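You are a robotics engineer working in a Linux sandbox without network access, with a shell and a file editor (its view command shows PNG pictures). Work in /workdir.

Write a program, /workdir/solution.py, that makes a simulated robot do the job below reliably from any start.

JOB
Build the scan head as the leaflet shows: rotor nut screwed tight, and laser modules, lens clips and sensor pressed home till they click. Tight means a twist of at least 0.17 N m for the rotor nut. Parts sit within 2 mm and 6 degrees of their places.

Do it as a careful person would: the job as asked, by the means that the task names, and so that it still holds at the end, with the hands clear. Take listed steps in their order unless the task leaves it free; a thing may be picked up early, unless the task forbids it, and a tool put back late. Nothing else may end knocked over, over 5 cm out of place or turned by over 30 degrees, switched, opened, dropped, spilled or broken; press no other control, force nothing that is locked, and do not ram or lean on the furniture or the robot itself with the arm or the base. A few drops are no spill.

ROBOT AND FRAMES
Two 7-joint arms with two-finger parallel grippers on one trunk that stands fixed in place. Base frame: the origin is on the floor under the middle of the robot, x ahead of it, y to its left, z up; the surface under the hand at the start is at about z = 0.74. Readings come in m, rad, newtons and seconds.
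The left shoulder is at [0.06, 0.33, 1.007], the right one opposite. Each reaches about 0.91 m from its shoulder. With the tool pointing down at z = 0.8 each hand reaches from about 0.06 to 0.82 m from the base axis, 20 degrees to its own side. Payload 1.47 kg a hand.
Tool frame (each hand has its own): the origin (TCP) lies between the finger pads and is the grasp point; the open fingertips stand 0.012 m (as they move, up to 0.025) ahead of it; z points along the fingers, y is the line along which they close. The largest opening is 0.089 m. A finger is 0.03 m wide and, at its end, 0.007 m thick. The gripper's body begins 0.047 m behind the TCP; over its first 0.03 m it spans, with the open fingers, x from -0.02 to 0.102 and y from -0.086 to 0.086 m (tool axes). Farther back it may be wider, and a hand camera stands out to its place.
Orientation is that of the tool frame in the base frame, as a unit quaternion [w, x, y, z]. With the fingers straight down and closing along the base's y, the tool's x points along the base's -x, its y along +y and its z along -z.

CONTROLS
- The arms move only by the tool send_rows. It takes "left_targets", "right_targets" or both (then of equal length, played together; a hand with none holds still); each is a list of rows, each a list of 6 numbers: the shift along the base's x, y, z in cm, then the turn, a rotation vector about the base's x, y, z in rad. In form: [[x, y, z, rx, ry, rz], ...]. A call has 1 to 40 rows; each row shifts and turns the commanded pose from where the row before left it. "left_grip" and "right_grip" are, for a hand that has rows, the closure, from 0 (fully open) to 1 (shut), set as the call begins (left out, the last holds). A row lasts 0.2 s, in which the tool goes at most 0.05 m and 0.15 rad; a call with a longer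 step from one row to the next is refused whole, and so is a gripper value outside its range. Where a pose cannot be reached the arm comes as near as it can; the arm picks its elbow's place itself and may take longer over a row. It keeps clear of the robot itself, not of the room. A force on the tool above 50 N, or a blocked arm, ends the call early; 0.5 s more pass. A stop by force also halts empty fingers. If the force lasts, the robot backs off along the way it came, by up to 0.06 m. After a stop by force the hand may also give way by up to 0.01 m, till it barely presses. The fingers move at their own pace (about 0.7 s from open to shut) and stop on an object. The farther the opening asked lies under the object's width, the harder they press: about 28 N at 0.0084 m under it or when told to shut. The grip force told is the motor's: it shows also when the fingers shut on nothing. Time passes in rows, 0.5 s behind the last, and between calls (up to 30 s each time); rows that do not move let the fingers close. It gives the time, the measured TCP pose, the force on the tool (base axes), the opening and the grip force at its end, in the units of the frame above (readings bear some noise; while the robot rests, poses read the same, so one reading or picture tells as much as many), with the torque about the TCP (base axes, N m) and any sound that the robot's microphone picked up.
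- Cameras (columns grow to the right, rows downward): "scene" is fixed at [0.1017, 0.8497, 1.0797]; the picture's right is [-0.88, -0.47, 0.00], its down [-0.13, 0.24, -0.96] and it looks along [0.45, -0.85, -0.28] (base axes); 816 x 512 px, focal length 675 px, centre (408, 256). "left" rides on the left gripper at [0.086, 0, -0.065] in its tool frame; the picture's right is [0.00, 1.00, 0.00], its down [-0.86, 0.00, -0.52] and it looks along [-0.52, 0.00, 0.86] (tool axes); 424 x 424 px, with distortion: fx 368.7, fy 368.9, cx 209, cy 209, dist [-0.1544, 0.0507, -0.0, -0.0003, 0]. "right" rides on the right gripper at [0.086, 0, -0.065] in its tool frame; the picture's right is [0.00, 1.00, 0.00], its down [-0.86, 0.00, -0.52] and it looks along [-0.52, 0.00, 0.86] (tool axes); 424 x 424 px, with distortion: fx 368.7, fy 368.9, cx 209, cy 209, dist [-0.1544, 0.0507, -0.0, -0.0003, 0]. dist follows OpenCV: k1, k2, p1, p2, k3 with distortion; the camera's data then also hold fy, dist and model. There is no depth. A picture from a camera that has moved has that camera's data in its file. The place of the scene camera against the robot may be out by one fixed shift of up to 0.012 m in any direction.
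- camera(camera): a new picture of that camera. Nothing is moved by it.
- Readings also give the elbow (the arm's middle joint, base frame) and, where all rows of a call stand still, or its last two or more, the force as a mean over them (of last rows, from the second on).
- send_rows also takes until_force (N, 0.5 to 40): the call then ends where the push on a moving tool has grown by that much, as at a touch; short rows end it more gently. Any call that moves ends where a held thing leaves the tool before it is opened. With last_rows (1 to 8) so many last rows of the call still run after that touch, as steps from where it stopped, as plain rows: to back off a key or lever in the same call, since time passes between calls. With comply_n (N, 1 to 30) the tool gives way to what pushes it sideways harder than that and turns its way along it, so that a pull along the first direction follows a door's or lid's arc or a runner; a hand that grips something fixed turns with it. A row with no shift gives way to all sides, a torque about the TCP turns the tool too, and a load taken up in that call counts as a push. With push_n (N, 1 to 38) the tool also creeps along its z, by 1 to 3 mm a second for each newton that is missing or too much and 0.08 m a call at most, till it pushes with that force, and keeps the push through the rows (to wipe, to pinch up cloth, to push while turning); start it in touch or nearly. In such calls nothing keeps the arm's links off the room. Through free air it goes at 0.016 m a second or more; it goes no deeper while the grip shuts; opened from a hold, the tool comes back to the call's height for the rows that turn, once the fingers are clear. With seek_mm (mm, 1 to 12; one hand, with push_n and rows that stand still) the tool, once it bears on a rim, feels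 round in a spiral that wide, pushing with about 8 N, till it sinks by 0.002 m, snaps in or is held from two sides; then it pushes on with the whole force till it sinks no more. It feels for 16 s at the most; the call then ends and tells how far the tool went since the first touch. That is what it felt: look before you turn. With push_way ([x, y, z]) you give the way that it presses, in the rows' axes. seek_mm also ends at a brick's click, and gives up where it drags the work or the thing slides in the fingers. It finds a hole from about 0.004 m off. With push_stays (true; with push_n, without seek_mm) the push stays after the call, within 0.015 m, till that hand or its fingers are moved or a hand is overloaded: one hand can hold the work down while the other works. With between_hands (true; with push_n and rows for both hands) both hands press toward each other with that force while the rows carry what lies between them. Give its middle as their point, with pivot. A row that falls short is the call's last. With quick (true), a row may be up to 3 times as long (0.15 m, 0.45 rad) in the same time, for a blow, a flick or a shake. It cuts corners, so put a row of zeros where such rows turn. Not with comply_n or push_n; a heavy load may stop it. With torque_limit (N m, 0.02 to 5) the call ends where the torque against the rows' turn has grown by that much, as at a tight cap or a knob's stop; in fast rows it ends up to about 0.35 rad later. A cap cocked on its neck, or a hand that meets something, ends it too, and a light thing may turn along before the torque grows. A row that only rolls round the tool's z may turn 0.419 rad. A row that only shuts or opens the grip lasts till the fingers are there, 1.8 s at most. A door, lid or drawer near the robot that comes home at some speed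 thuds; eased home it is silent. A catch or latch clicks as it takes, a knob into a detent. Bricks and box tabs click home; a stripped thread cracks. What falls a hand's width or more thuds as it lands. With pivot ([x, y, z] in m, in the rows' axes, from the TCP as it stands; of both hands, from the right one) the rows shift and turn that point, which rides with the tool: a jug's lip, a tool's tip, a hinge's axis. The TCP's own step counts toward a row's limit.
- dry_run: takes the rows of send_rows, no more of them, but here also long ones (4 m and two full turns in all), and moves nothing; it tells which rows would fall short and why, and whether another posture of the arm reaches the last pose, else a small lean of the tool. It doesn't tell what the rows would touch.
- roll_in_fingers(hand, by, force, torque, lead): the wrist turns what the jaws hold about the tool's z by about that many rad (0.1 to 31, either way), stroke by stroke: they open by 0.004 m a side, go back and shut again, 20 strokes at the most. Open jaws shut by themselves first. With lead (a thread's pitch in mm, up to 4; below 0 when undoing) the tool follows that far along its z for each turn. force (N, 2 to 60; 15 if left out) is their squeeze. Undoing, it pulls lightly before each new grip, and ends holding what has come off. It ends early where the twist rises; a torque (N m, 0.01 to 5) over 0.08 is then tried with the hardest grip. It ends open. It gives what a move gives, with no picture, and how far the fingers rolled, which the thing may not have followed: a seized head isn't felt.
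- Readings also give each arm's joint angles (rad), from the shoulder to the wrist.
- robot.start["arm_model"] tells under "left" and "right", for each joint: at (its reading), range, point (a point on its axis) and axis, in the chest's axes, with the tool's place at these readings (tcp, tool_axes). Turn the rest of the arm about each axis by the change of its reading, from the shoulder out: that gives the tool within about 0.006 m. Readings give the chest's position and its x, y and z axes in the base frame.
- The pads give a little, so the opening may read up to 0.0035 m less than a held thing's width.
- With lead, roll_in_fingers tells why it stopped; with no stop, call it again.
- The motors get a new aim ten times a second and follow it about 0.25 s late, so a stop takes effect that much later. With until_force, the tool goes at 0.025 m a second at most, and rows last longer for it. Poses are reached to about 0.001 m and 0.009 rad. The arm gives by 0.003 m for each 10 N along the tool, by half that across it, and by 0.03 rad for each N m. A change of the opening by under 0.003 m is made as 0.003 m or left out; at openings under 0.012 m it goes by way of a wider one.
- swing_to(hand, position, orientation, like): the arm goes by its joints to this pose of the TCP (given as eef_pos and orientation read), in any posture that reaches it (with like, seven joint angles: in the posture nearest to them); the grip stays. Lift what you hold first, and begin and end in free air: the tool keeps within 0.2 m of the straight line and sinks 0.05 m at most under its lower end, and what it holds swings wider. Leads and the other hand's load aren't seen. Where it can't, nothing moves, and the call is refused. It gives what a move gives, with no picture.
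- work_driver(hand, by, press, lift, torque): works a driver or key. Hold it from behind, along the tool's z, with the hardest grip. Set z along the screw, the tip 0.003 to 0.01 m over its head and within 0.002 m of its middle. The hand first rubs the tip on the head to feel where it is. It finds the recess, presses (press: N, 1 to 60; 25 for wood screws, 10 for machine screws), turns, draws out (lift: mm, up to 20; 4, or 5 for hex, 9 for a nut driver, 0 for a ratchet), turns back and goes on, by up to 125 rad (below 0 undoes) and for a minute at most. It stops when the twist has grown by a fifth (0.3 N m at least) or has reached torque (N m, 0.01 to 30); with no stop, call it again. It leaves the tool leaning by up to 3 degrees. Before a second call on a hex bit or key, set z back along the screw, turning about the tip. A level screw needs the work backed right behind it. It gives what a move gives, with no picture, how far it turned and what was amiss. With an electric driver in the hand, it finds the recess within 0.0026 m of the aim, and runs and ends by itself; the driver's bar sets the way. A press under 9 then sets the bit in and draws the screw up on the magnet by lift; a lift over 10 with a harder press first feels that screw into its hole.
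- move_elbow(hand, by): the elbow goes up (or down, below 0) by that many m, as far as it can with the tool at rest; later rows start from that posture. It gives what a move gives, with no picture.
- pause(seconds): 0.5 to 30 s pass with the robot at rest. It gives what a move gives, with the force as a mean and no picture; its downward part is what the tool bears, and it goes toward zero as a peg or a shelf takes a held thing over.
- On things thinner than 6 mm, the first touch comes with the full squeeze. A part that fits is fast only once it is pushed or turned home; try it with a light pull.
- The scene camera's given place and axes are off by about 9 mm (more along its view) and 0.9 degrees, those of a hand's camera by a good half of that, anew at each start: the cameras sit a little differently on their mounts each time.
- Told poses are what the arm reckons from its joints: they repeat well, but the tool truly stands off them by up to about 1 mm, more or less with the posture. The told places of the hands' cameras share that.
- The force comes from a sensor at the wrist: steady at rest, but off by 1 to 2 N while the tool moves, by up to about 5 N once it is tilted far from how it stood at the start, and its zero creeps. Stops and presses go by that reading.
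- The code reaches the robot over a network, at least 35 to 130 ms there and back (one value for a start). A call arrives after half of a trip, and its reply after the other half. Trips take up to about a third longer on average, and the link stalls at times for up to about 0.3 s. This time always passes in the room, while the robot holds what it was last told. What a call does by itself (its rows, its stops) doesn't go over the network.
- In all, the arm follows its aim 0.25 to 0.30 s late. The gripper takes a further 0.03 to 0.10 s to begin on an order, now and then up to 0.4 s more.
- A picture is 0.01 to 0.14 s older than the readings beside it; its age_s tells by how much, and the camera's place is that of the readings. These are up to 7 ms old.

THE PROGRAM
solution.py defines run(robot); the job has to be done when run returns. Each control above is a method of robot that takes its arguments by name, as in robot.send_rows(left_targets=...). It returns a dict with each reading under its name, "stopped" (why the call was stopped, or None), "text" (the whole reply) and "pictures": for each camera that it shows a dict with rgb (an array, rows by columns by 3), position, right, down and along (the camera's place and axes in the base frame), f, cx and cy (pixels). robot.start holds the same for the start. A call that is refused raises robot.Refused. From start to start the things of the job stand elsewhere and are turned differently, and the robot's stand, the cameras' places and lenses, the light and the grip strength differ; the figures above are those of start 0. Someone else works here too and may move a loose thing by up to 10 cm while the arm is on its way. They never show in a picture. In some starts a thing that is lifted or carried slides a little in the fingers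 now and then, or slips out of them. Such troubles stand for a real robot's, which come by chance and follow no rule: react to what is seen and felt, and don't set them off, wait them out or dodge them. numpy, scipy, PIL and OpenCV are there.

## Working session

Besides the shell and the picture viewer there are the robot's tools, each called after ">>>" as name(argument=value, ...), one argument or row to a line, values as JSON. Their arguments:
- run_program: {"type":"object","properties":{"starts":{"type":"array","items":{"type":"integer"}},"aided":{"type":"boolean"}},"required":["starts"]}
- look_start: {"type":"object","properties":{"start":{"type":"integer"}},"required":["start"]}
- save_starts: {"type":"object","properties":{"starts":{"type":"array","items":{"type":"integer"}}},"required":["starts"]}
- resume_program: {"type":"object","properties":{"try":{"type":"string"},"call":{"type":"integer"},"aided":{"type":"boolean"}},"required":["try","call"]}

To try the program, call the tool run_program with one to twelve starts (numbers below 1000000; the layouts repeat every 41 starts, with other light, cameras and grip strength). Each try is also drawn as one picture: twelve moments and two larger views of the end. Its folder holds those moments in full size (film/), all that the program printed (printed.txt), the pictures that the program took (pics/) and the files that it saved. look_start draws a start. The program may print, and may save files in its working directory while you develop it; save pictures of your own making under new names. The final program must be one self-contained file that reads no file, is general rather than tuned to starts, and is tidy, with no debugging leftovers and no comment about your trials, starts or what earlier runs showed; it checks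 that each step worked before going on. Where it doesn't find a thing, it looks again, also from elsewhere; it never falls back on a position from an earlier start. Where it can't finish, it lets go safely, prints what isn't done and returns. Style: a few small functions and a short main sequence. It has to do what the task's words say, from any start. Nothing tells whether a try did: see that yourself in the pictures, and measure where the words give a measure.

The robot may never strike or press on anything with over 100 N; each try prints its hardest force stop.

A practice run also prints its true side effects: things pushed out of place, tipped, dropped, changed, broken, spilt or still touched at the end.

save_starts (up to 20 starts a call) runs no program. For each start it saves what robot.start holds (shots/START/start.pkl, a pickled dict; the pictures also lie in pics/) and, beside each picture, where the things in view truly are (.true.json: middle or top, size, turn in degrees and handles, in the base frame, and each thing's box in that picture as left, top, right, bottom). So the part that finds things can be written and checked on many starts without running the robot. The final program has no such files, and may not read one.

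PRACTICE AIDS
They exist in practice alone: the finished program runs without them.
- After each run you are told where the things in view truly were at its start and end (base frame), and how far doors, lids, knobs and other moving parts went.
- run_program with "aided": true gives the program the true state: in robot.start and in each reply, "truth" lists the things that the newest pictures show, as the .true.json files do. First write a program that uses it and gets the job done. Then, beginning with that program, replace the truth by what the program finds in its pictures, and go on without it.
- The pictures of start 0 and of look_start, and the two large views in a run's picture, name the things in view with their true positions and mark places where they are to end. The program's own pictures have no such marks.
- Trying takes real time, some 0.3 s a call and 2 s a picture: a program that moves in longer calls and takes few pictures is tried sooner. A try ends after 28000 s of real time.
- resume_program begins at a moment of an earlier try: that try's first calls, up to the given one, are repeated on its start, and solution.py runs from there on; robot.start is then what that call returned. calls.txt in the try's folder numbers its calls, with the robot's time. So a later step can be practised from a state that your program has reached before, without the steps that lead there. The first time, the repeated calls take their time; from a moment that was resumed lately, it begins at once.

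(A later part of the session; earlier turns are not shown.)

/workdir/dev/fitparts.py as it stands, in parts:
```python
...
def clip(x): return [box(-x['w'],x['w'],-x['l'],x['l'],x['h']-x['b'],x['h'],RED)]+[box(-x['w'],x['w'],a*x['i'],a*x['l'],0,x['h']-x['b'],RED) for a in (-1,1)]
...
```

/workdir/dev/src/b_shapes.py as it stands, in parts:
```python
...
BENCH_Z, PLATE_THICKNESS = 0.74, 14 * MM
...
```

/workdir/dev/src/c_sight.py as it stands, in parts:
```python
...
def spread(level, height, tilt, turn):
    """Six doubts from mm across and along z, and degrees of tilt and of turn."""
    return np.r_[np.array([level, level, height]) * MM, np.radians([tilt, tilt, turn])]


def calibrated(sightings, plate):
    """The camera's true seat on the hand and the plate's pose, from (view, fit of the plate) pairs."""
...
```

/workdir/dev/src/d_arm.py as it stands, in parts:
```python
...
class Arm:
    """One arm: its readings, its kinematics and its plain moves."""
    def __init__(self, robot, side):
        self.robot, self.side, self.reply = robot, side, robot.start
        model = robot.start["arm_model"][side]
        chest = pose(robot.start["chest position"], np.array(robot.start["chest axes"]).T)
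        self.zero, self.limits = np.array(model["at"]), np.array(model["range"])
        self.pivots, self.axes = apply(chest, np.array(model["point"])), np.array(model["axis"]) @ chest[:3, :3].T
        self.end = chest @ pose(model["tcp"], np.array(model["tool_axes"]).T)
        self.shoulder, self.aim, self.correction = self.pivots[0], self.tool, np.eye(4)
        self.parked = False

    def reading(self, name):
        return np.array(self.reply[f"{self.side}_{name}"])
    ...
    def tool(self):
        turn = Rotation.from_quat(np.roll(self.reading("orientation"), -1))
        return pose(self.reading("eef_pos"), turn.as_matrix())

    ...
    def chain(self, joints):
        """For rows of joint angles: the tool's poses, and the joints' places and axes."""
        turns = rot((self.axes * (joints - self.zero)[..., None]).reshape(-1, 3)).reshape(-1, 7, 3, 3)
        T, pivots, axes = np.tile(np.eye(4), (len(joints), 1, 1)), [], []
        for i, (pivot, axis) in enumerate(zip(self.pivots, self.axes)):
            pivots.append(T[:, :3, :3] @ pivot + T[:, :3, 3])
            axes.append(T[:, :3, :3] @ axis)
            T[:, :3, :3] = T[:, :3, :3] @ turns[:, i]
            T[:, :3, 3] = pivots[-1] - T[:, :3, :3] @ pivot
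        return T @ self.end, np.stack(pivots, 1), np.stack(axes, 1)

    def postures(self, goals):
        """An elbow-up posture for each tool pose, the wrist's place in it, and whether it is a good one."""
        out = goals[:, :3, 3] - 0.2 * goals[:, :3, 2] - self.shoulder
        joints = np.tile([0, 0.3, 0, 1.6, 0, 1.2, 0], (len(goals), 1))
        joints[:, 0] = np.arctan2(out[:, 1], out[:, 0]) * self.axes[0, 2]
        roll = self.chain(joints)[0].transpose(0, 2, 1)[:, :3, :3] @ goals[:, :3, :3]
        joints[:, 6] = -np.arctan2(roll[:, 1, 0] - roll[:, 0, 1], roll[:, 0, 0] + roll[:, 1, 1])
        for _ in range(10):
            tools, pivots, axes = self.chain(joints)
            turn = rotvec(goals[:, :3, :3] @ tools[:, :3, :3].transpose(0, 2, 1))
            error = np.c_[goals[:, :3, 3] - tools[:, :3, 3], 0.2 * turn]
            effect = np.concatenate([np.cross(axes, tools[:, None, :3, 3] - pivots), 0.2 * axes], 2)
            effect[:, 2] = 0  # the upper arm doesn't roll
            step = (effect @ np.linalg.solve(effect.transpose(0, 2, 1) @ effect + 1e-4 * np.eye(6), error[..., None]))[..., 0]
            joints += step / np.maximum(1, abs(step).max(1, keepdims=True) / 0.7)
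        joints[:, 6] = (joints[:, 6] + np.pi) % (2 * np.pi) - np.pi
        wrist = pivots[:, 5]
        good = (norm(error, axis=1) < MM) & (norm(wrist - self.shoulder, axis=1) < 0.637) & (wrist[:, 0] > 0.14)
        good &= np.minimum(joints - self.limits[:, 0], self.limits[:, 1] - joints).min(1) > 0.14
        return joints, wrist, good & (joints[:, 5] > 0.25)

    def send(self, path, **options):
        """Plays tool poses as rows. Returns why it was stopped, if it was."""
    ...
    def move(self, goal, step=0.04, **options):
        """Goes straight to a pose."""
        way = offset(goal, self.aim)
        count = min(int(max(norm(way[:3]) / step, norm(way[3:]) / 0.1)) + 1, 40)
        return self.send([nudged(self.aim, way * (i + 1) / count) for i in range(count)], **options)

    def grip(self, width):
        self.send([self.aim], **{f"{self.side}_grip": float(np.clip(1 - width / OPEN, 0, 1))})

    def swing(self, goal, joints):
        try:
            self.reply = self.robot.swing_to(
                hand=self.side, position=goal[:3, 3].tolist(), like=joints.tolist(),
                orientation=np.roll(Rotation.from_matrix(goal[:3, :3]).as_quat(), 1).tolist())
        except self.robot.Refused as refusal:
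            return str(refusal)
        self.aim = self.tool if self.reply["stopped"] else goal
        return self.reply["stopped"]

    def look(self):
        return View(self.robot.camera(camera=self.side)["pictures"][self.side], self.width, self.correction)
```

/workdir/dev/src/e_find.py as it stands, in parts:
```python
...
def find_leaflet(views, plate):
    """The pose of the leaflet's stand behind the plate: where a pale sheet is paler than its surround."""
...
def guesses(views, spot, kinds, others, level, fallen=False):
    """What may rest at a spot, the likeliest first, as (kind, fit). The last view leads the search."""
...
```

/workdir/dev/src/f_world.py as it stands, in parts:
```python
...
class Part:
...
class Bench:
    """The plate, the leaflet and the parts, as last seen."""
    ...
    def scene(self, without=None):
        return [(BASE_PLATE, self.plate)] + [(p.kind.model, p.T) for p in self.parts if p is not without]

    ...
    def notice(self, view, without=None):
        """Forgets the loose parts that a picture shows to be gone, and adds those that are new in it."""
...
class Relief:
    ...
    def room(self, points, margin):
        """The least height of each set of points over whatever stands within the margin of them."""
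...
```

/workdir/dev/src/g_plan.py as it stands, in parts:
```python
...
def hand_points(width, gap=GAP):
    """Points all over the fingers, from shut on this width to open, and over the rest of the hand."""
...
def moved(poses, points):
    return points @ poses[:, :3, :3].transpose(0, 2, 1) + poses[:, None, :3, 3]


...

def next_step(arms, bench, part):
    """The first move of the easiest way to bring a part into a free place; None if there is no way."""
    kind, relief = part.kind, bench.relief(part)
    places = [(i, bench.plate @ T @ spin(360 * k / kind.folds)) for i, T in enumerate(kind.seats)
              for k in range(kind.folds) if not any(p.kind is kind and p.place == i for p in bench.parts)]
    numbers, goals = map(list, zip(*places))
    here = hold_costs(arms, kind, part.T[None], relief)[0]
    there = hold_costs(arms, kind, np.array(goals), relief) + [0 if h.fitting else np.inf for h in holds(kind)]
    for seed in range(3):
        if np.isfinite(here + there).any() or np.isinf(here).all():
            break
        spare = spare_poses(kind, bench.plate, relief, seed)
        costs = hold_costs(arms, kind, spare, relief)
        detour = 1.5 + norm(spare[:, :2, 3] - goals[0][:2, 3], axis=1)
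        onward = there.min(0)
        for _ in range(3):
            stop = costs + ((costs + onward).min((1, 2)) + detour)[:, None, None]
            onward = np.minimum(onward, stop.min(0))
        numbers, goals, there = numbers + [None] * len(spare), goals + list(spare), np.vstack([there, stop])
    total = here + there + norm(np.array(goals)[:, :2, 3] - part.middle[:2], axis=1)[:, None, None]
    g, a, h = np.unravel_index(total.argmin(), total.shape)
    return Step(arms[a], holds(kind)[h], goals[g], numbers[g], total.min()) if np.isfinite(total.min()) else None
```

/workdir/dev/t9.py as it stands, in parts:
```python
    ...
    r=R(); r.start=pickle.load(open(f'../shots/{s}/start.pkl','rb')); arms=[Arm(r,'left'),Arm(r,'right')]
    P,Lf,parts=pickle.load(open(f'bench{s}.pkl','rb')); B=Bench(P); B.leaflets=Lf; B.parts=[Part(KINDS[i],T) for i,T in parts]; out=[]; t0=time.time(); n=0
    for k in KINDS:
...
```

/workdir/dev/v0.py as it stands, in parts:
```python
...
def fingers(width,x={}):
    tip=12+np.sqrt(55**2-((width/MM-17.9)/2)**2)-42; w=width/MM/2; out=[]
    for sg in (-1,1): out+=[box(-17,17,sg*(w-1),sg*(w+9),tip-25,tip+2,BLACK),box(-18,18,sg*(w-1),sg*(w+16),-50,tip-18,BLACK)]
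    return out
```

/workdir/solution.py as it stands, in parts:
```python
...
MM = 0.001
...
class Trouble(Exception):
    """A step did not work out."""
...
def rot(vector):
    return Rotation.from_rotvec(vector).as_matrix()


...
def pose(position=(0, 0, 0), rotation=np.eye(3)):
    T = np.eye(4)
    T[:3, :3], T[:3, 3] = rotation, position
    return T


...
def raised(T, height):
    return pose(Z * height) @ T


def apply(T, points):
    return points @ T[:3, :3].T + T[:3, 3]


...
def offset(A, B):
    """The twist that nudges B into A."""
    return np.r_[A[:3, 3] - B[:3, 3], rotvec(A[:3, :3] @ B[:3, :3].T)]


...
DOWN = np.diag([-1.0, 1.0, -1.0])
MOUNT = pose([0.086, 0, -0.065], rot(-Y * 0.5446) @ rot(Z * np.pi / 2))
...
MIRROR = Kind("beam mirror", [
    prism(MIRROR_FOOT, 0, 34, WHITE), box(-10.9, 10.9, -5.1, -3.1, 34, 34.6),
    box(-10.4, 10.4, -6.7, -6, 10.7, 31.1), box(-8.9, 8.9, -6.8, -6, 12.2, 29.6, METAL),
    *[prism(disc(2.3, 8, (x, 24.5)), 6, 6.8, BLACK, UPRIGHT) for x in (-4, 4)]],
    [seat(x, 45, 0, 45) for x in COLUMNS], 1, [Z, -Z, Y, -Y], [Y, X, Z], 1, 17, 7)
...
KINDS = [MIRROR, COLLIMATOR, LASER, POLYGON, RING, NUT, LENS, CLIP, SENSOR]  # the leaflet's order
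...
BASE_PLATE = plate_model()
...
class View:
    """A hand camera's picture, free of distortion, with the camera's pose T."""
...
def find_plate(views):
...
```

View /workdir/pics/a.png

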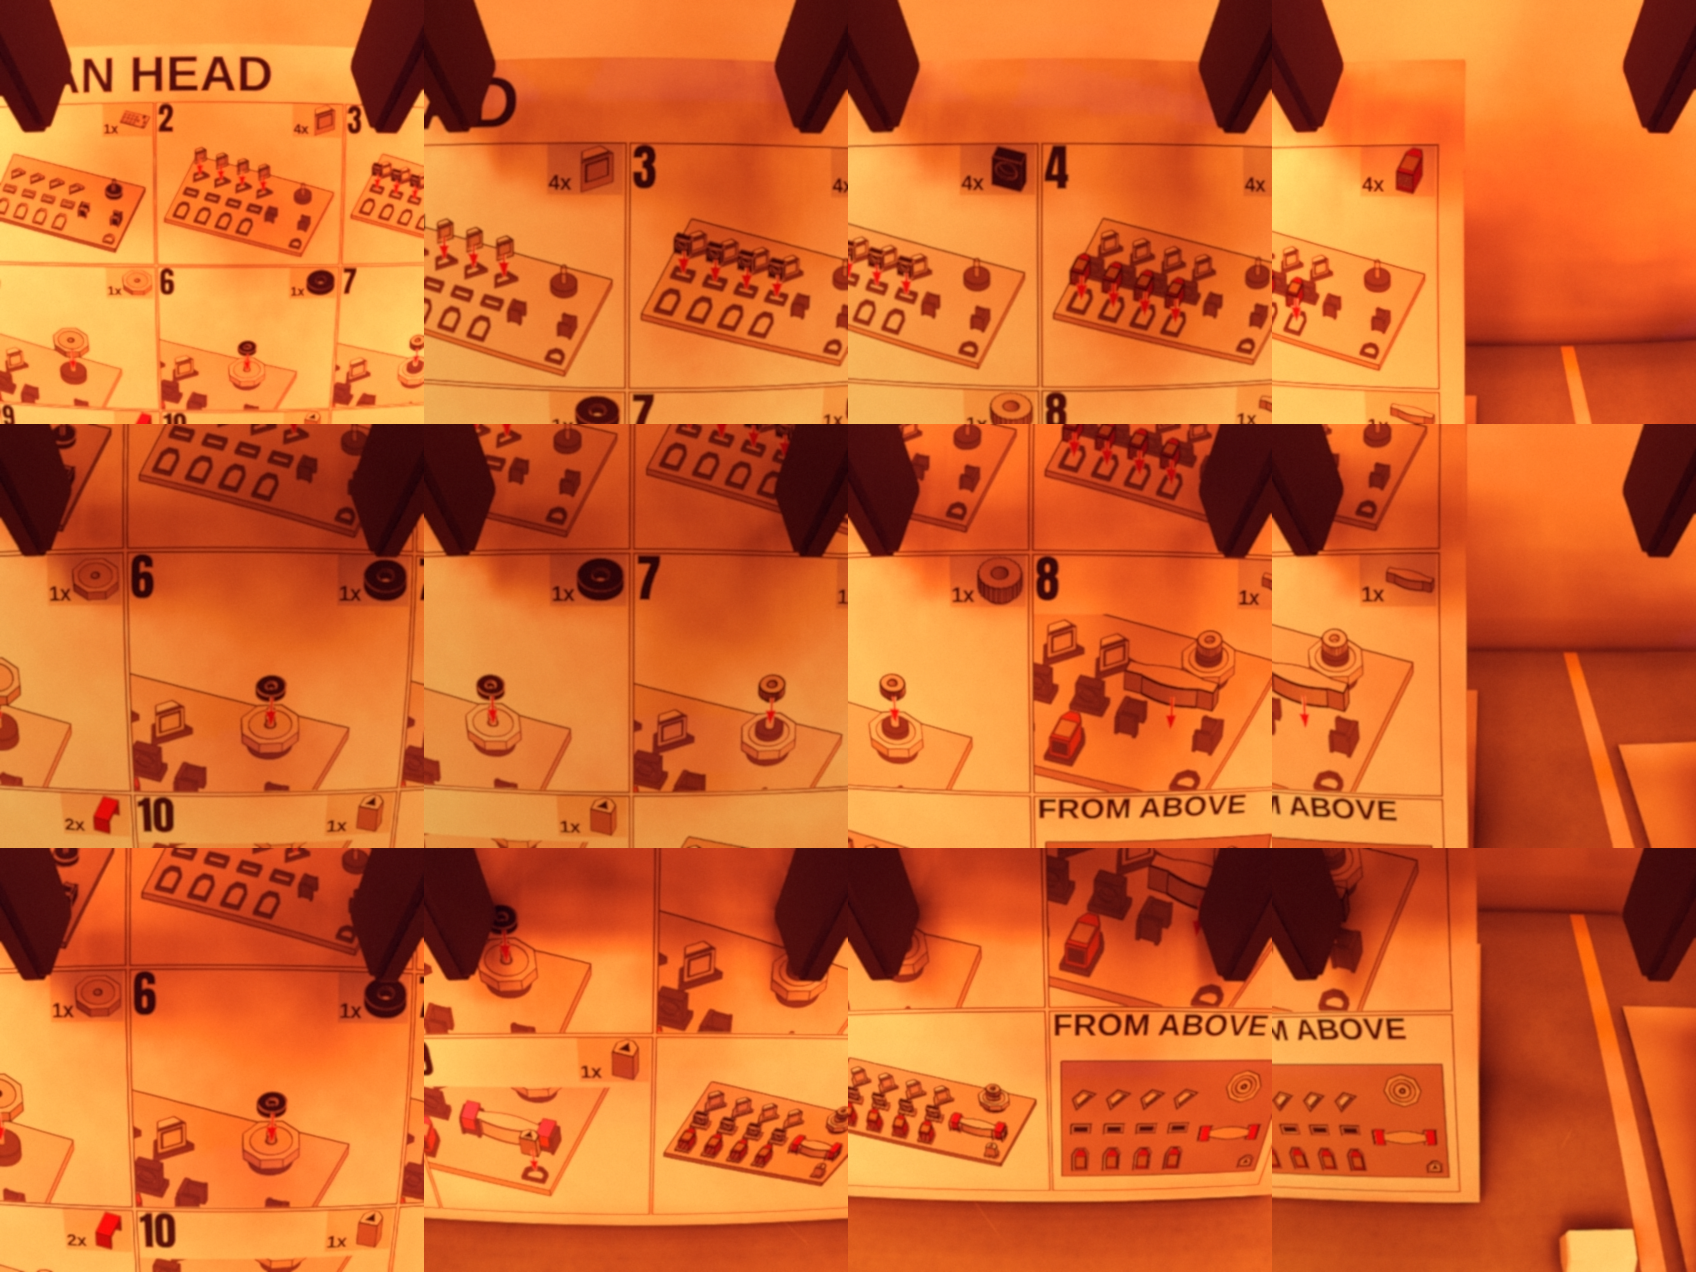

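```bash
cd /workdir/dev; 
python - <<'E'
import re
p='src/d_arm.py'; s=open(p).read()
s=s.replace("""        self.parked = False

    def reading""","""        self.other, self.load, self.parked, self.barred = None, None, False, []

    def reading""")
s=s.replace("""        return joints, wrist, good & (joints[:, 5] > 0.25)
""","""        for barred in self.barred:
            good &= abs(joints - barred).max(1) > 0.2
        return joints, wrist, good & (joints[:, 5] > 0.25)
""")
open(p,'w').write(s)
E
cat > src/h_travel.py <<'E'


# ---------------------------------------------------------------- getting about

@dataclass
class Load:
    part: Part
    hold: Hold
    T: np.ndarray  # the part's pose in the tool frame


def bulk(arm):
    """Points all over the hand and what it holds, in the tool frame."""
    held = [apply(arm.load.T, arm.load.part.kind.outline[::4])] if arm.load else []
    return np.vstack([*hand_points(round(arm.width, 3), 0), *held])


def headroom(arm, relief, tools, wrists):
    return np.minimum(relief.room(moved(tools, bulk(arm)), 0.012), relief.room(wrists[:, None], 0.06) - 0.06)


def route(arm, relief, goal):
    """The lowest free way from over the tool to over the goal: the pose to lift to, and legs of postures."""
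    ends, drawn_in = np.array([arm.aim, goal]), np.array([0, -0.4, 0, 1.2, 0, 1.5, 0])
    lowest = moved(ends, bulk(arm))[..., 2].min(1)
    for detour, level in product((False, True), BENCH_Z + np.arange(0.05, 0.3, 0.02)):
        tops = np.array([raised(T, rise * (rise > 0.004)) for T, rise in zip(ends, level - lowest)])
        (first, last), _, good = arm.postures(tops)
        if np.allclose(tops[0], arm.aim):
            first, good[0] = arm.reading("joint angles"), True
        stops = [first, *[drawn_in + q * (1, 0, 0, 0, 0, 0, 1) for q in (first, last) if detour], last]
        legs = [np.linspace(a, b, 8 * int(abs(b - a)[:6].max() / 0.9 + 1) + 1) for a, b in zip(stops, stops[1:])]
        tools, pivots, _ = arm.chain(np.vstack([np.linspace(a, b, 40) for a, b in zip(stops, stops[1:])]))
        if good.all() and headroom(arm, relief, tools, pivots[:, 5]).min() > 0.008 and pivots[:, 5, 0].min() > 0.1:
            return tops, np.vstack([leg[8::8] for leg in legs])
    raise Trouble("there is no free way")


def check(stopped):
    if stopped:
        raise Trouble(f"a move was stopped: {stopped}")


def travel(arm, bench, goal, parking=False):
    """Takes the tool up, across and down to a pose, with the other arm out of the way."""
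    if not parking:
        park(arm.other, bench)
    arm.parked = False
    try:
        (start, end), postures = route(arm, bench.relief(arm.load and arm.load.part), goal)
        if not np.allclose(start, arm.aim):
            check(arm.move(start))
        for T, joints in zip([*arm.chain(postures)[0][:-1], end], postures):
            check(arm.swing(T, joints))
    except Trouble:
        arm.barred.append(arm.postures(goal[None])[0][0])
        raise
    if not np.allclose(end, goal):
        check(arm.move(goal, until_force=8))


def park(arm, bench):
    if not arm.parked:
        side = np.sign(arm.shoulder[1])
        travel(arm, bench, pose([0.27, 0.58 * side, 1.05], rot(Z * -0.9 * side) @ DOWN), parking=True)
        arm.parked = True


def look_at(arms, bench, spot, distance, pitches=(0, 0.25, 0.5), yaws=range(0, 360, 15)):
    """A picture of a spot from the handiest side that gives a free view; None if there is none."""
    turns = np.array([rot(Z * np.radians(yaw)) @ rot(Y * pitch) @ DOWN for pitch in pitches for yaw in yaws])
    tools = np.array([pose(spot - R @ (MOUNT[:3, 3] + distance * MOUNT[:3, 2]), R) for R in turns])
    relief, options = bench.relief(), []
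    sight_lines = spot + (moved(tools, MOUNT[None, :3, 3]) - spot) * np.linspace(0.2, 0.6, 12)[:, None]
    costs = np.repeat(np.arange(len(pitches)), len(yaws)) + 3 * (relief.room(sight_lines, 0.012) < 0.012)
    for arm in arms:
        joints, wrists, good = arm.postures(tools)
        good &= headroom(arm, relief, tools, wrists) > 0.025
        effort = 0.3 * abs(joints - arm.reading("joint angles")).max(1) + 3 * norm(spot - arm.shoulder)
        options += [(cost, arm, T) for cost, T in zip((costs + effort)[good], tools[good])]
    for _, arm, T in sorted(options, key=lambda option: option[0])[:40:8]:
        try:
            travel(arm, bench, T)
            return arm.look()
        except Trouble:
            continue


# ---------------------------------------------------------------- looking round

def calibrate(arm, bench):
    """Finds the camera's true seat on the hand, and the plate, from pictures of the plate from all sides."""
    spot, sightings = apply(bench.plate, np.array([-0.05 * np.sign(arm.shoulder[1]), -0.02, 0])), []
    for count, pitch in enumerate((0.5, -0.1, 0.2, -0.1, 0.2, 0.5, -0.1, 0.2)):
        view = look_at([arm], bench, spot, 0.22, (pitch, pitch / 2), np.arange(-30, 31, 15) + 90 * count)
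        found = view and fit(BASE_PLATE, bench.plate, [view], [], spread(10, 10, 1, 1), (20, 12, 7, 4, 2, 2))
        if found and found.share > 0.7:
            sightings.append((view, found))
            arm.correction, bench.plate = calibrated(sightings, bench.plate)
        if len(sightings) == 4:
            return
    if len(sightings) < 2:
        raise Trouble("the base plate was not found")


def survey(arms, bench):
    """Calibrates both cameras, and finds the leaflet and the loose parts."""
    views = []
    for arm, side in zip(arms, (-1, 1)):
        calibrate(arm, bench)
        for x, y in ((0.03, -0.08), (0.03, 0.19), (0.3, 0.17), (0.3, -0.07)):
            views.append(look_at([arm], bench, apply(bench.plate, np.array([side * x, y, 0])), 0.34, (0.5, 0.3)))
    bench.leaflets = [find_leaflet([view for view in views[1::4] + views[2::4] if view], bench.plate)]
    for view in filter(None, views):
        bench.notice(view)
E
cat > src/i_acts.py <<'E'


# ---------------------------------------------------------------- handling parts

IN_HAND = np.r_[np.array([1.5, 0.3, 1]) * MM, np.radians([0.7, 3, 0.7])]


def inspect(arms, bench, part):
    """Settles from close by what a loose part is and how it lies."""
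    view = look_at(arms, bench, part.middle, 0.19)
    if not view:
        raise Trouble(f"a {part.kind.name} is out of sight")
    bench.notice(view, part)
    kinds = [kind for kind in KINDS if kind.colour == part.kind.colour]
    for kind, found in guesses([view], part.middle, kinds, bench.scene(part), BENCH_Z)[:1]:
        if found.share > 0.6:
            part.kind, part.T = kind, found.T
            return
    bench.parts.remove(part)
    bench.notice(view)
    raise Trouble(f"a {part.kind.name} is not where it was")


def pick(arm, bench, part, hold):
    arm.grip(hold.width + 2 * GAP)
    travel(arm, bench, raised(part.T @ hold.G, 0.035))
    found = fit(part.kind.model, part.T, [arm.look()], bench.scene(part), RESTING, (8, 5, 3, 2))
    if found.share < 0.5:
        raise Trouble(f"a {part.kind.name} has moved")
    part.T = found.T
    check(arm.move(raised(part.T @ hold.G, 0.02)))
    check(arm.move(part.T @ hold.G, until_force=5))
    arm.grip(0)
    if not -4 * MM < arm.width - hold.width < 1.5 * MM:
        raise Trouble(f"the fingers missed a {part.kind.name}")
    T = inv(arm.tool) @ part.T
    arm.load = Load(part, hold, pose([T[0, 3], inv(hold.G)[1, 3], T[2, 3]], hold.G[:3, :3].T))


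def see_load(arm, bench, view):
    """Finds how the part sits in the fingers."""
    load = arm.load
    found = fit(load.part.kind.model, view.tool @ load.T, [view], bench.scene(load.part), IN_HAND,
                (10, 6, 3, 2), view.tool[:3, :3])
    if found.share < 0.5:
        raise Trouble(f"a {load.part.kind.name} has shifted in the fingers")
    load.T = inv(view.tool) @ found.T


def let_go(arm, bench):
    load, arm.load = arm.load, None
    load.part.T = arm.tool @ load.T
    arm.grip(load.hold.width + 2 * GAP)
    check(arm.move(raised(arm.aim, 0.04)))


def set_down(arm, bench, goal):
    travel(arm, bench, raised(goal, 0.03) @ inv(arm.load.T))
    see_load(arm, bench, arm.look())
    arm.move(raised(goal, 0.008) @ inv(arm.load.T))
    arm.move(raised(goal, -0.004) @ inv(arm.load.T), step=0.0015, until_force=3)
    let_go(arm, bench)


def line_up(arm, bench, place):
    """Brings the held part over its place by sight. Returns the place as seen from there."""
    kind, seat = arm.load.part.kind, inv(bench.plate) @ place
    travel(arm, bench, raised(place, (kind.entry + 12) * MM) @ inv(arm.load.T))
    for height in (3, None):
        view = arm.look()
        see_load(arm, bench, view)
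        others = bench.scene(arm.load.part)[1:] + [(kind.model, view.tool @ arm.load.T)]
        found = fit(BASE_PLATE, bench.plate, [view], others, spread(2, 1, 0.3, 0.3), (8, 5, 3, 2))
        place = found.T @ seat
        if height:
            check(arm.move(raised(place, (kind.entry + height) * MM) @ inv(arm.load.T), until_force=4))
    return place


def put_in(arm, bench, place, number):
    part = arm.load.part
    place = line_up(arm, bench, place)
    arm.move(raised(place, -0.002) @ inv(arm.load.T), step=0.002, until_force=4)
    if offset(arm.tool @ arm.load.T, place)[2] > 2 * MM:
        arm.send([arm.aim], push_n=10, seek_mm=2)
    if part.kind.clicks:
        arm.send([arm.aim] * 5, push_n=25)
    let_go(arm, bench)
    part.place = number
    found = fit(part.kind.model, place, [arm.look()], bench.scene(part), spread(2, 2, 2, 4), (8, 5, 3, 2))
    part.T = found.T
E
cat > src/z_main.py <<'E'


# ---------------------------------------------------------------- the job

def install(arms, bench, kind):
    """Brings one part of a kind into a free place."""
    for _ in range(10):
        try:
            loose = sorted(bench.loose(kind), key=lambda p: norm(p.middle - bench.plate[:3, 3]) - p.T[2, 2])
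            if not loose:
                return
            part = loose[0]
            inspect(arms, bench, part)
            step = next_step(arms, bench, part)
            pick(step.arm, bench, part, step.hold)
            if step.place is not None:
                return put_in(step.arm, bench, step.goal, step.place)
            set_down(step.arm, bench, step.goal)
        except Trouble:
            raise


def run(robot):
    arms = left, right = Arm(robot, "left"), Arm(robot, "right")
    left.other, right.other = right, left
    bench = Bench(find_plate([View(robot.start["pictures"][arm.side], arm.width, arm.correction) for arm in arms]))
    survey(arms, bench)
    for kind in KINDS:
        for _ in kind.seats:
            install(arms, bench, kind)
    for arm in arms:
        park(arm, bench)
E
cat > wrap.py <<'E'


# ================================================================ DEV ONLY
import pickle as _pk, time as _tm, traceback as _tb, os as _os
np.set_printoptions(precision=2, suppress=True, linewidth=200)
_LOG = open('log.txt', 'w'); _EV = []; _T0 = _tm.time(); _C0 = _tm.process_time()
class _S: n = 0; depth = 0; bench = None; arms = None; clock = 0; truth = None; pic = None
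def log(*a): print(' ' * _S.depth, *a, file=_LOG, flush=True)
def _mm(A, B):
    o = offset(A, B); return np.r_[o[:3] * 1e3, np.degrees(o[3:])]
class _Proxy:
    def __init__(s, r): s.r = r; s.start = r.start; s.Refused = r.Refused
    def __getattr__(s, name):
        def call(**k):
            try: r = getattr(s.r, name)(**k)
            except s.r.Refused as e:
                _S.n += 1; log(f'#{_S.n} {name} REFUSED {e}'); raise
            _S.n += 1; side = k.get('hand') or k.get('camera') or ('left' if 'left_targets' in k else 'right')
            if name == 'camera':
                _S.pic = _S.n; _EV.append(dict(n=_S.n, call=name, side=side, pic=dict(r['pictures'][side]), truth=r.get('truth')))
                if r.get('truth') is not None: _S.truth = r['truth']
                return r
            _S.clock = r.get('clock', _S.clock)
            _EV.append(dict(n=_S.n, call=name, side=side, args=k, reply={a: b for a, b in r.items() if a not in ('pictures',)}))
            extra = {a: b for a, b in k.items() if not a.endswith('targets') and a not in ('hand', 'position', 'orientation', 'like')}
            tail = [l for l in r['text'].split('\n') if l.strip() and not l.startswith(('left_', 'right_', 'clock', 'chest', 'truth'))]
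            if name != 'swing_to' or r['stopped']:
                log(f"#{_S.n} {name[:4]} {side[0]} {len(k.get(side + '_targets', []))} {extra or ''} t={_S.clock:.0f} p={np.array(r[side + '_eef_pos']) * 1e3} F={np.array(r[side + '_contact_force'])} M={np.array(r[side + '_wrist_torque'])} w={r[side + '_width'] * 1e3:.1f}",
                    f"STOP {r['stopped']}" if r['stopped'] else '', ' | '.join(tail)[:500])
            return r
        return call
def _trace(name, after=None):
    f = globals()[name]
    def g(*a, **k):
        what = [x.kind.name if isinstance(x, Part) else x.name if isinstance(x, Kind) else x.side if isinstance(x, Arm) else None for x in a]
        log(f'> {name} {[w for w in what if w]} n={_S.n} real={_tm.time() - _T0:.0f} cpu={_tm.process_time() - _C0:.0f}'); _S.depth += 1
        try:
            r = f(*a, **k)
            if after: after(r, *a, **k)
            return r
        except Trouble as e:
            log('TROUBLE', name, e); raise
        finally: _S.depth -= 1
    globals()[name] = g
_fit = fit
def fit(model, T, views, others, *a, **k):
    r = _fit(model, T, views, others, *a, **k)
    import sys
    caller = sys._getframe(1).f_code.co_name
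    if caller not in ('<listcomp>', 'guesses', 'notice', '<genexpr>'):
        log(f'fit[{caller}] pic#{_S.pic} share={r.share:.2f}/{r.expected} moved={_mm(r.T, T)}')
        names = {id(K.model): K.name for K in KINDS}; names[id(BASE_PLATE)] = 'plate'
        _EV.append(dict(n=_S.n, call='fit', caller=caller, pic=_S.pic, model=names[id(model)], T0=T, T=r.T, doubt=r.doubt, share=r.share, cam=views[-1].T, told=views[-1].told,
                        width=views[-1].dev_width, others=[(names[id(m)], P) for m, P in others], args=a))
    return r
_vi = View.__init__
def _vinit(s, picture, width, correction): _vi(s, picture, width, correction); s.dev_width = width
View.__init__ = _vinit
def _state():
    b = _S.bench
    return dict(n=_S.n, plate=b.plate, leaflets=b.leaflets, parts=[{**vars(p), 'kind': KINDS.index(p.kind)} for p in b.parts], start=_S.start,
                arms=[dict(correction=a.correction, parked=a.parked, aim=a.aim, reply={k: v for k, v in a.reply.items() if k != 'pictures'}) for a in _S.arms])
_STATES = {}
def _keep(*a, **k):
    _STATES[_S.n] = _state(); log('state kept at call', _S.n)
def _restore(robot, path, n):
    st = _pk.load(open(path, 'rb'))[n]; robot.start = st['start']; _S.start = st['start']; _S.n = n
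    arms = Arm(robot, 'left'), Arm(robot, 'right'); arms[0].other, arms[1].other = arms[1], arms[0]
    for a, d in zip(arms, st['arms']): vars(a).update(d)
    b = Bench(st['plate']); b.leaflets = st['leaflets']
    for d in st['parts']:
        p = Part(KINDS[d['kind']], d['T']); vars(p).update({k: v for k, v in d.items() if k != 'kind'}); b.parts.append(p)
    _S.arms, _S.bench = arms, b
    return arms, b
_survey = survey
def survey(arms, bench):
    _S.arms, _S.bench = arms, bench; _survey(arms, bench); log('found', [len(bench.loose(k)) for k in KINDS]); _keep()
def _step(r, arms, bench, part):
    lean = lambda T: round(np.degrees(np.arccos(-(T @ r.hold.G)[2, 2].clip(-1))))
    log('step', r and (r.arm.side, 'lean', lean(part.T), lean(r.goal), 'w', r.hold.width, 'place', r.place, round(r.cost, 2), 'at', part.middle * 1e3, 'up', part.T[2, :3], 'to', r.goal[:3, 3] * 1e3))
for _n in ('inspect', 'pick', 'put_in', 'set_down', 'search', 'recover', 'press', 'screw', 'park_'):
    if _n in globals(): _trace(_n)
_trace('install', _keep); _trace('next_step', _step)
_run = run
def run(robot):
    robot = _Proxy(robot); _S.start = {k: v for k, v in robot.start.items() if k not in ('pictures', 'truth')}
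    try:
        globals().get('experiment', _run)(robot)
    except Exception:
        log(_tb.format_exc()); print(_tb.format_exc()[-400:])
    finally:
        log(f'END n={_S.n} t={_S.clock} real={_tm.time() - _T0:.0f} cpu={_tm.process_time() - _C0:.0f}')
        _pk.dump(_STATES, open('states.pkl', 'wb')); _pk.dump(_EV, open('events.pkl', 'wb'))
E
cat > build.sh <<'E'
#!/bin/bash
# build.sh            -> clean solution;  build.sh dev [exp.py] -> with logging
cd /workdir/dev
if [ "$1" = dev ]; then cat src/*.py wrap.py $2 > ../solution.py; else cat src/*.py > ../solution.py; fi
python -m py_compile ../solution.py && wc -l ../solution.py
E
chmod +x build.sh
cat > x1.py <<'E'
def experiment(robot):
    del KINDS_TO_DO[:0]
E
cat > x1.py <<'E'
def experiment(robot):
    arms = left, right = Arm(robot, "left"), Arm(robot, "right")
    left.other, right.other = right, left
    bench = Bench(find_plate([View(robot.start["pictures"][arm.side], arm.width, arm.correction) for arm in arms]))
    survey(arms, bench)
    for _ in range(4): install(arms, bench, MIRROR)
E
./build.sh dev x1.py
```

```text
1212 ../solution.py
```

>>> run_program(
  starts=[0],
  aided=true,
)

```text
start 0: the program ran to its end; ended at 294 s after 128 calls; force stops 0; side effects: none; picture: runs/009_start0/film.png
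truly, at the start (base frame, m): collimator lens middle [0.319, 0.276, 0.756], turned -169.0 degrees; beam mirror middle [0.499, 0.381, 0.757], turned 56.0 degrees; collimator lens middle [0.24, 0.176, 0.756], turned 94.0 degrees; beam mirror middle [0.588, 0.023, 0.757], turned -124.0 degrees; collimator lens middle [0.557, 0.19, 0.756], turned -3.0 degrees; beam mirror middle [0.578, 0.065, 0.757], turned 0.0 degrees; collimator lens middle [0.405, 0.356, 0.756], turned 149.0 degrees; beam mirror middle [0.605, 0.156, 0.757], turned 11.0 degrees; polygon mirror middle [0.289, -0.193, 0.746], turned -94.0 degrees; clamp ring middle [0.25, -0.026, 0.744], turned -175.0 degrees; long scan lens middle [0.394, -0.151, 0.753], turned -62.0 degrees; laser module middle [0.344, 0.348, 0.75], turned 34.0 degrees; laser module middle [0.702, 0.305, 0.75], turned -136.0 degrees; laser module middle [0.581, 0.262, 0.75], turned -44.0 degrees; laser module middle [0.258, 0.355, 0.75], turned -103.0 degrees; rotor nut middle [0.493, -0.135, 0.748], turned 56.0 degrees
truly, at the end (base frame, m): collimator lens middle [0.319, 0.276, 0.756], turned -169.0 degrees; beam mirror middle [0.445, 0.215, 0.771], turned -45.0 degrees; collimator lens middle [0.24, 0.176, 0.756], turned 94.0 degrees; beam mirror middle [0.445, 0.115, 0.771], turned -45.0 degrees; collimator lens middle [0.557, 0.19, 0.756], turned -3.0 degrees; beam mirror middle [0.445, 0.065, 0.771], turned -45.0 degrees; collimator lens middle [0.405, 0.356, 0.756], turned 149.0 degrees; beam mirror middle [0.445, 0.165, 0.771], turned -45.0 degrees; polygon mirror middle [0.289, -0.193, 0.746], turned -94.0 degrees; clamp ring middle [0.25, -0.026, 0.744], turned -175.0 degrees; long scan lens middle [0.394, -0.151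, 0.753], turned -62.0 degrees; laser module middle [0.344, 0.348, 0.75], turned 34.0 degrees; laser module middle [0.702, 0.305, 0.75], turned -136.0 degrees; laser module middle [0.581, 0.262, 0.75], turned -44.0 degrees; laser module middle [0.258, 0.355, 0.75], turned -103.0 degrees; rotor nut middle [0.493, -0.135, 0.748], turned 56.0 degrees
```

```bash
cd /workdir; cut -c1-330 runs/009_start0/log.txt | sed -n '1,200p' | grep -n '' | sed -n '1,75p'; tail -3 runs/009_start0/log.txt; tail -2 runs/009_start0/calls.txt
```

```text
1: fit[calibrate] pic#6 share=1.00/1471 moved=[-5.86 -0.34 10.39 -0.24 -0.1  -0.05]
2: fit[calibrate] pic#8 share=0.98/1656 moved=[-1.68 -2.17 -0.42 -0.1   0.05  0.04]
3: fit[calibrate] pic#10 share=0.98/1618 moved=[ 0.3  -0.01  0.02 -0.08  0.03  0.04]
4: fit[calibrate] pic#12 share=0.98/1797 moved=[ 0.08  0.48  0.09 -0.08 -0.1   0.04]
5: #25 send r 4 {'until_force': 8} t=66 p=[410.2  12.1 875.2] F=[-0.1  0.   0.3] M=[ 0.   -0.04  0.01] w=88.8  right joints allow a turn about the tool's z of: [5.411, -0.873]
6: fit[calibrate] pic#26 share=0.95/1384 moved=[ 1.11  1.78  3.13  0.07 -0.15 -0.2 ]
7: fit[calibrate] pic#28 share=0.97/1712 moved=[-0.9  -1.59 -0.85 -0.15 -0.02  0.02]
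8: fit[calibrate] pic#30 share=0.98/1310 moved=[-0.38  0.11 -0.27 -0.01 -0.08 -0.01]
9: fit[calibrate] pic#32 share=0.98/1265 moved=[ 0.17  0.31  0.18 -0.01 -0.01 -0.04]
10: found [4, 4, 4, 1, 1, 1, 1, 2, 1]
11: state kept at call 41
12: > install ['beam mirror'] n=41 real=102 cpu=67
13:  > inspect ['beam mirror'] n=41 real=102 cpu=67
14:   #42 send r 1  t=130 p=[ 309.3 -240.2 1028.2] F=[0.  0.5 0.1] M=[-0.08  0.   -0.03] w=88.8  right joints allow a turn about the tool's z of: [4.014, -3.665]
15:  > next_step ['beam mirror'] n=47 real=111 cpu=68
16:   step ('right', 'lean', 0, 0, 'w', np.float64(0.012), 'place', 3, np.float64(0.17), 'at', array([578.69,  64.78, 756.96]), 'up', array([0., 0., 1.]), 'to', array([445.39,  65.34, 753.69]))
17:  > pick ['right', 'beam mirror'] n=47 real=112 cpu=69
18:   #48 send r 1 {'right_grip': 0.7522522522522523} t=141 p=[ 269.6 -579.8 1050.2] F=[0.  0.4 0.3] M=[-0.06  0.01  0.01] w=21.6  right joints allow a turn about the tool's z of: [2.967, -5.76]
19:   #53 send r 2 {'until_force': 8} t=155 p=[578.8  64.6 817.7] F=[0.1 0.4 0.4] M=[-0.07  0.01  0.  ] w=21.6  right joints allow a turn about the tool's z of: [5.934, -0.698]
20:   fit[pick] pic#54 share=0.92/51 moved=[-0.03  0.42  0.05 -0.02 -0.02 -0.02]
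21:   #55 send r 1  t=156 p=[578.8  65.1 804.1] F=[0.  0.4 0.3] M=[-0.05 -0.01  0.  ] w=21.6  right joints allow a turn about the tool's z of: [5.934, -0.873]
22:   #56 send r 1 {'until_force': 5} t=157 p=[579.5  65.1 783.2] F=[0.  0.6 0.2] M=[-0.09  0.    0.01] w=21.6  right joints allow a turn about the tool's z of: [5.934, -0.873]
23:   #57 send r 1 {'right_grip': 1.0} t=158 p=[579.3  65.  782.9] F=[0.1 0.5 0.3] M=[-0.08  0.01  0.01] w=12.0  right joints allow a turn about the tool's z of: [5.934, -0.873]
24:  > put_in ['right'] n=57 real=118 cpu=69
25:   #58 send r 2  t=160 p=[578.6  65.4 833.1] F=[-0.2  0.5 -0.6] M=[-0.09 -0.03  0.01] w=12.0  right joints allow a turn about the tool's z of: [5.934, -0.698]
26:   #60 send r 1 {'until_force': 8} t=163 p=[445.3  64.8 815.9] F=[-0.1  0.5  0.2] M=[-0.08 -0.01  0.  ] w=12.0  right joints allow a turn about the tool's z of: [5.236, -2.094]
27:   fit[see_load] pic#61 share=0.85/91 moved=[-0.24  0.32 -1.61  2.25  1.95 -0.14]
28:   fit[line_up] pic#61 share=0.90/597 moved=[ 0.08  0.39  0.55 -0.01 -0.05  0.01]
29:   #62 send r 1 {'until_force': 4} t=166 p=[444.8  67.2 809.4] F=[-0.2  0.6  0.1] M=[-0.08 -0.02  0.  ] w=12.0  right joints allow a turn about the tool's z of: [5.236, -2.094]
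30:   fit[see_load] pic#63 share=0.75/94 moved=[ 0.4  -0.4  -0.79  0.38  0.36  0.06]
31:   fit[line_up] pic#63 share=0.88/559 moved=[-0.09  0.23  0.65 -0.01  0.06  0.01]
32:   #64 send r 6 {'until_force': 4} t=170 p=[444.4  66.6 802.9] F=[ 0.  -0.2  0.6] M=[-0.08  0.01  0.01] w=12.0 STOP stopped in row 6 (right hand): the force on the tool changed by as much as was asked; the commanded pose now lies on the row's line, as far along as the tool got right joints allow a turn about the tool's z of: [5.
33:   #65 send r 1 {'push_n': 10, 'seek_mm': 2} t=172 p=[444.1  65.9 797.7] F=[0.2 0.5 1.2] M=[-0.07  0.04  0.  ] w=12.0 STOP stopped in row 1 (right hand): it sank and bears again, or is held from two sides; the commanded pose is now the measured one right joints allow a turn about the tool's z of: [5.236, -2.094] | the right tool
34:   #66 send r 1 {'right_grip': 0.7522522522522523} t=173 p=[444.   65.9 797.5] F=[0.1 0.4 0.1] M=[-0.06  0.02  0.  ] w=22.0  right joints allow a turn about the tool's z of: [5.236, -2.094]
35:   #67 send r 2  t=174 p=[444.2  65.9 836.9] F=[-0.1 -0.2 -0.2] M=[ 0.02 -0.01  0.01] w=22.0  right joints allow a turn about the tool's z of: [5.236, -2.094]
36:   fit[put_in] pic#68 share=1.00/64 moved=[ 0.17  0.19  0.63 -0.19 -0.37  0.36]
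37:  state kept at call 68
38: > install ['beam mirror'] n=68 real=130 cpu=73
39:  > inspect ['beam mirror'] n=68 real=130 cpu=73
40:  > next_step ['beam mirror'] n=70 real=134 cpu=76
41:   step ('left', 'lean', 0, 0, 'w', np.float64(0.012), 'place', 2, np.float64(0.21), 'at', array([588.39,  23.83, 756.96]), 'up', array([-0., -0.,  1.]), 'to', array([445.45, 115.34, 753.67]))
42:  > pick ['left', 'beam mirror'] n=70 real=134 cpu=76
43:   #71 send l 1 {'left_grip': 0.7522522522522523} t=181 p=[ 270.   580.2 1049.4] F=[-0.2  0.4 -0.2] M=[-0.06 -0.03  0.01] w=22.0  left joints allow a turn about the tool's z of: [5.76, -2.967]
44:   #72 send r 3  t=183 p=[579.6  31.9 934.5] F=[0.1 0.4 0.1] M=[-0.06  0.01  0.  ] w=22.0  right joints allow a turn about the tool's z of: [5.236, -1.396]
45:   fit[pick] pic#77 share=0.98/121 moved=[-0.36 -0.81 -0.06  0.04  0.04  0.11]
46:   #78 send l 1  t=193 p=[588.   22.9 802.6] F=[-0.4  0.2 -0.4] M=[-0.04 -0.07  0.  ] w=22.0  left joints allow a turn about the tool's z of: [5.061, -2.094]
47:   #79 send l 1 {'until_force': 5} t=194 p=[588.4  23.  782.8] F=[-0.2  0.2 -0.2] M=[-0.05 -0.05  0.  ] w=22.0  left joints allow a turn about the tool's z of: [5.061, -2.094]
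48:   #80 send l 1 {'left_grip': 1.0} t=195 p=[588.4  23.  782.8] F=[-0.3  0.2 -0.2] M=[-0.04 -0.05  0.  ] w=12.0  left joints allow a turn about the tool's z of: [5.061, -2.094]
49:  > put_in ['left'] n=80 real=140 cpu=76
50:   #81 send l 2  t=196 p=[588.   23.1 833. ] F=[-0.2  0.2 -1.2] M=[-0.04 -0.05  0.01] w=12.0  left joints allow a turn about the tool's z of: [5.061, -1.92]
51:   #83 send l 1 {'until_force': 8} t=200 p=[445.1 115.5 815.5] F=[-0.2  0.4 -0.5] M=[-0.08 -0.05  0.01] w=12.0  left joints allow a turn about the tool's z of: [6.283, -0.175]
52:   fit[see_load] pic#84 share=0.66/90 moved=[ 0.21 -0.36 -1.44  1.97  1.97  0.1 ]
53:   fit[line_up] pic#84 share=0.92/581 moved=[-0.09 -0.89  0.32 -0.05  0.02  0.04]
54:   #85 send l 1 {'until_force': 4} t=203 p=[443.6 115.7 807.9] F=[-0.3  0.2 -0.5] M=[-0.05 -0.06  0.01] w=12.0  left joints allow a turn about the tool's z of: [6.283, -0.175]
55:   fit[see_load] pic#86 share=0.80/89 moved=[ 0.91 -0.84 -0.5  -0.49 -0.56  0.01]
56:   fit[line_up] pic#86 share=0.91/552 moved=[-0.26 -0.68  0.3  -0.07  0.07  0.04]
57:   #87 send l 6 {'until_force': 4} t=207 p=[443.3 116.5 797.6] F=[ 0.8 -2.1  0.4] M=[-0.1  -0.04  0.04] w=12.0  left joints allow a turn about the tool's z of: [6.283, -0.175]
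58:   #88 send l 1 {'left_grip': 0.7522522522522523} t=208 p=[442.8 117.1 796.6] F=[-0.3  0.  -0.2] M=[-0.02 -0.06  0.01] w=22.0  left joints allow a turn about the tool's z of: [6.283, -0.175]
59:   #89 send l 2  t=209 p=[442.2 117.7 836.6] F=[-0.2 -0.1 -0.3] M=[ 0.01 -0.05  0.01] w=22.0  left joints allow a turn about the tool's z of: [5.934, -0.175]
60:   fit[put_in] pic#90 share=0.98/93 moved=[-0.1  -0.2   0.52 -0.58 -0.1  -0.18]
61:  state kept at call 90
62: > install ['beam mirror'] n=90 real=153 cpu=81
63:  > inspect ['beam mirror'] n=90 real=153 cpu=81
64:  > next_step ['beam mirror'] n=92 real=156 cpu=82
65:   step ('left', 'lean', 0, 0, 'w', np.float64(0.012), 'place', 1, np.float64(0.2), 'at', array([605.12, 155.54, 756.97]), 'up', array([-0.,  0.,  1.]), 'to', array([445.5 , 165.34, 753.65]))
66:  > pick ['left', 'beam mirror'] n=92 real=156 cpu=82
67:   #93 send l 1 {'left_grip': 0.7522522522522523} t=213 p=[597.  164.  854.8] F=[-0.3  0.1 -0.2] M=[-0.03 -0.05  0.01] w=22.0  left joints allow a turn about the tool's z of: [6.283, -0.524]
68:   #95 send l 1 {'until_force': 8} t=222 p=[604.9 155.7 818.2] F=[-0.2  0.3 -0.3] M=[-0.04 -0.03  0.  ] w=22.0  left joints allow a turn about the tool's z of: [1.047, -6.283]
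69:   fit[pick] pic#96 share=0.76/120 moved=[ 0.25 -0.1  -0.1  -0.08  0.    0.24]
70:   #97 send l 1  t=223 p=[605.8 155.8 802.6] F=[-0.3  0.1 -0.3] M=[-0.04 -0.05  0.02] w=22.0  left joints allow a turn about the tool's z of: [1.047, -6.283]
71:   #98 send l 1 {'until_force': 5} t=224 p=[605.  155.7 782.3] F=[-0.3  0.1 -0.6] M=[-0.04 -0.06  0.  ] w=22.0  left joints allow a turn about the tool's z of: [1.047, -6.283]
72:   #99 send l 1 {'left_grip': 1.0} t=225 p=[605.1 155.7 782.5] F=[-0.2  0.3 -0.2] M=[-0.05 -0.03  0.01] w=12.0  left joints allow a turn about the tool's z of: [1.047, -6.283]
73:  > put_in ['left'] n=99 real=161 cpu=83
74:   #100 send l 2  t=226 p=[605.  155.8 833.1] F=[-0.2  0.1 -0.7] M=[-0.02 -0.04  0.  ] w=12.0  left joints allow a turn about the tool's z of: [1.047, -6.283]
75:   #102 send l 1 {'until_force': 8} t=235 p=[445.3 165.3 815.1] F=[-0.2  0.1 -0.5] M=[-0.03 -0.05  0.  ] w=12.0  left joints allow a turn about the tool's z of: [5.76, -0.349]
   fit[put_in] pic#128 share=0.93/42 moved=[-0.36 -0.42 -0.31 -0.53 -0.16  0.13]
  state kept at call 128
 END n=128 t=294.2 real=206 cpu=92
127 294.2 s send_rows
128 294.3 s camera
```

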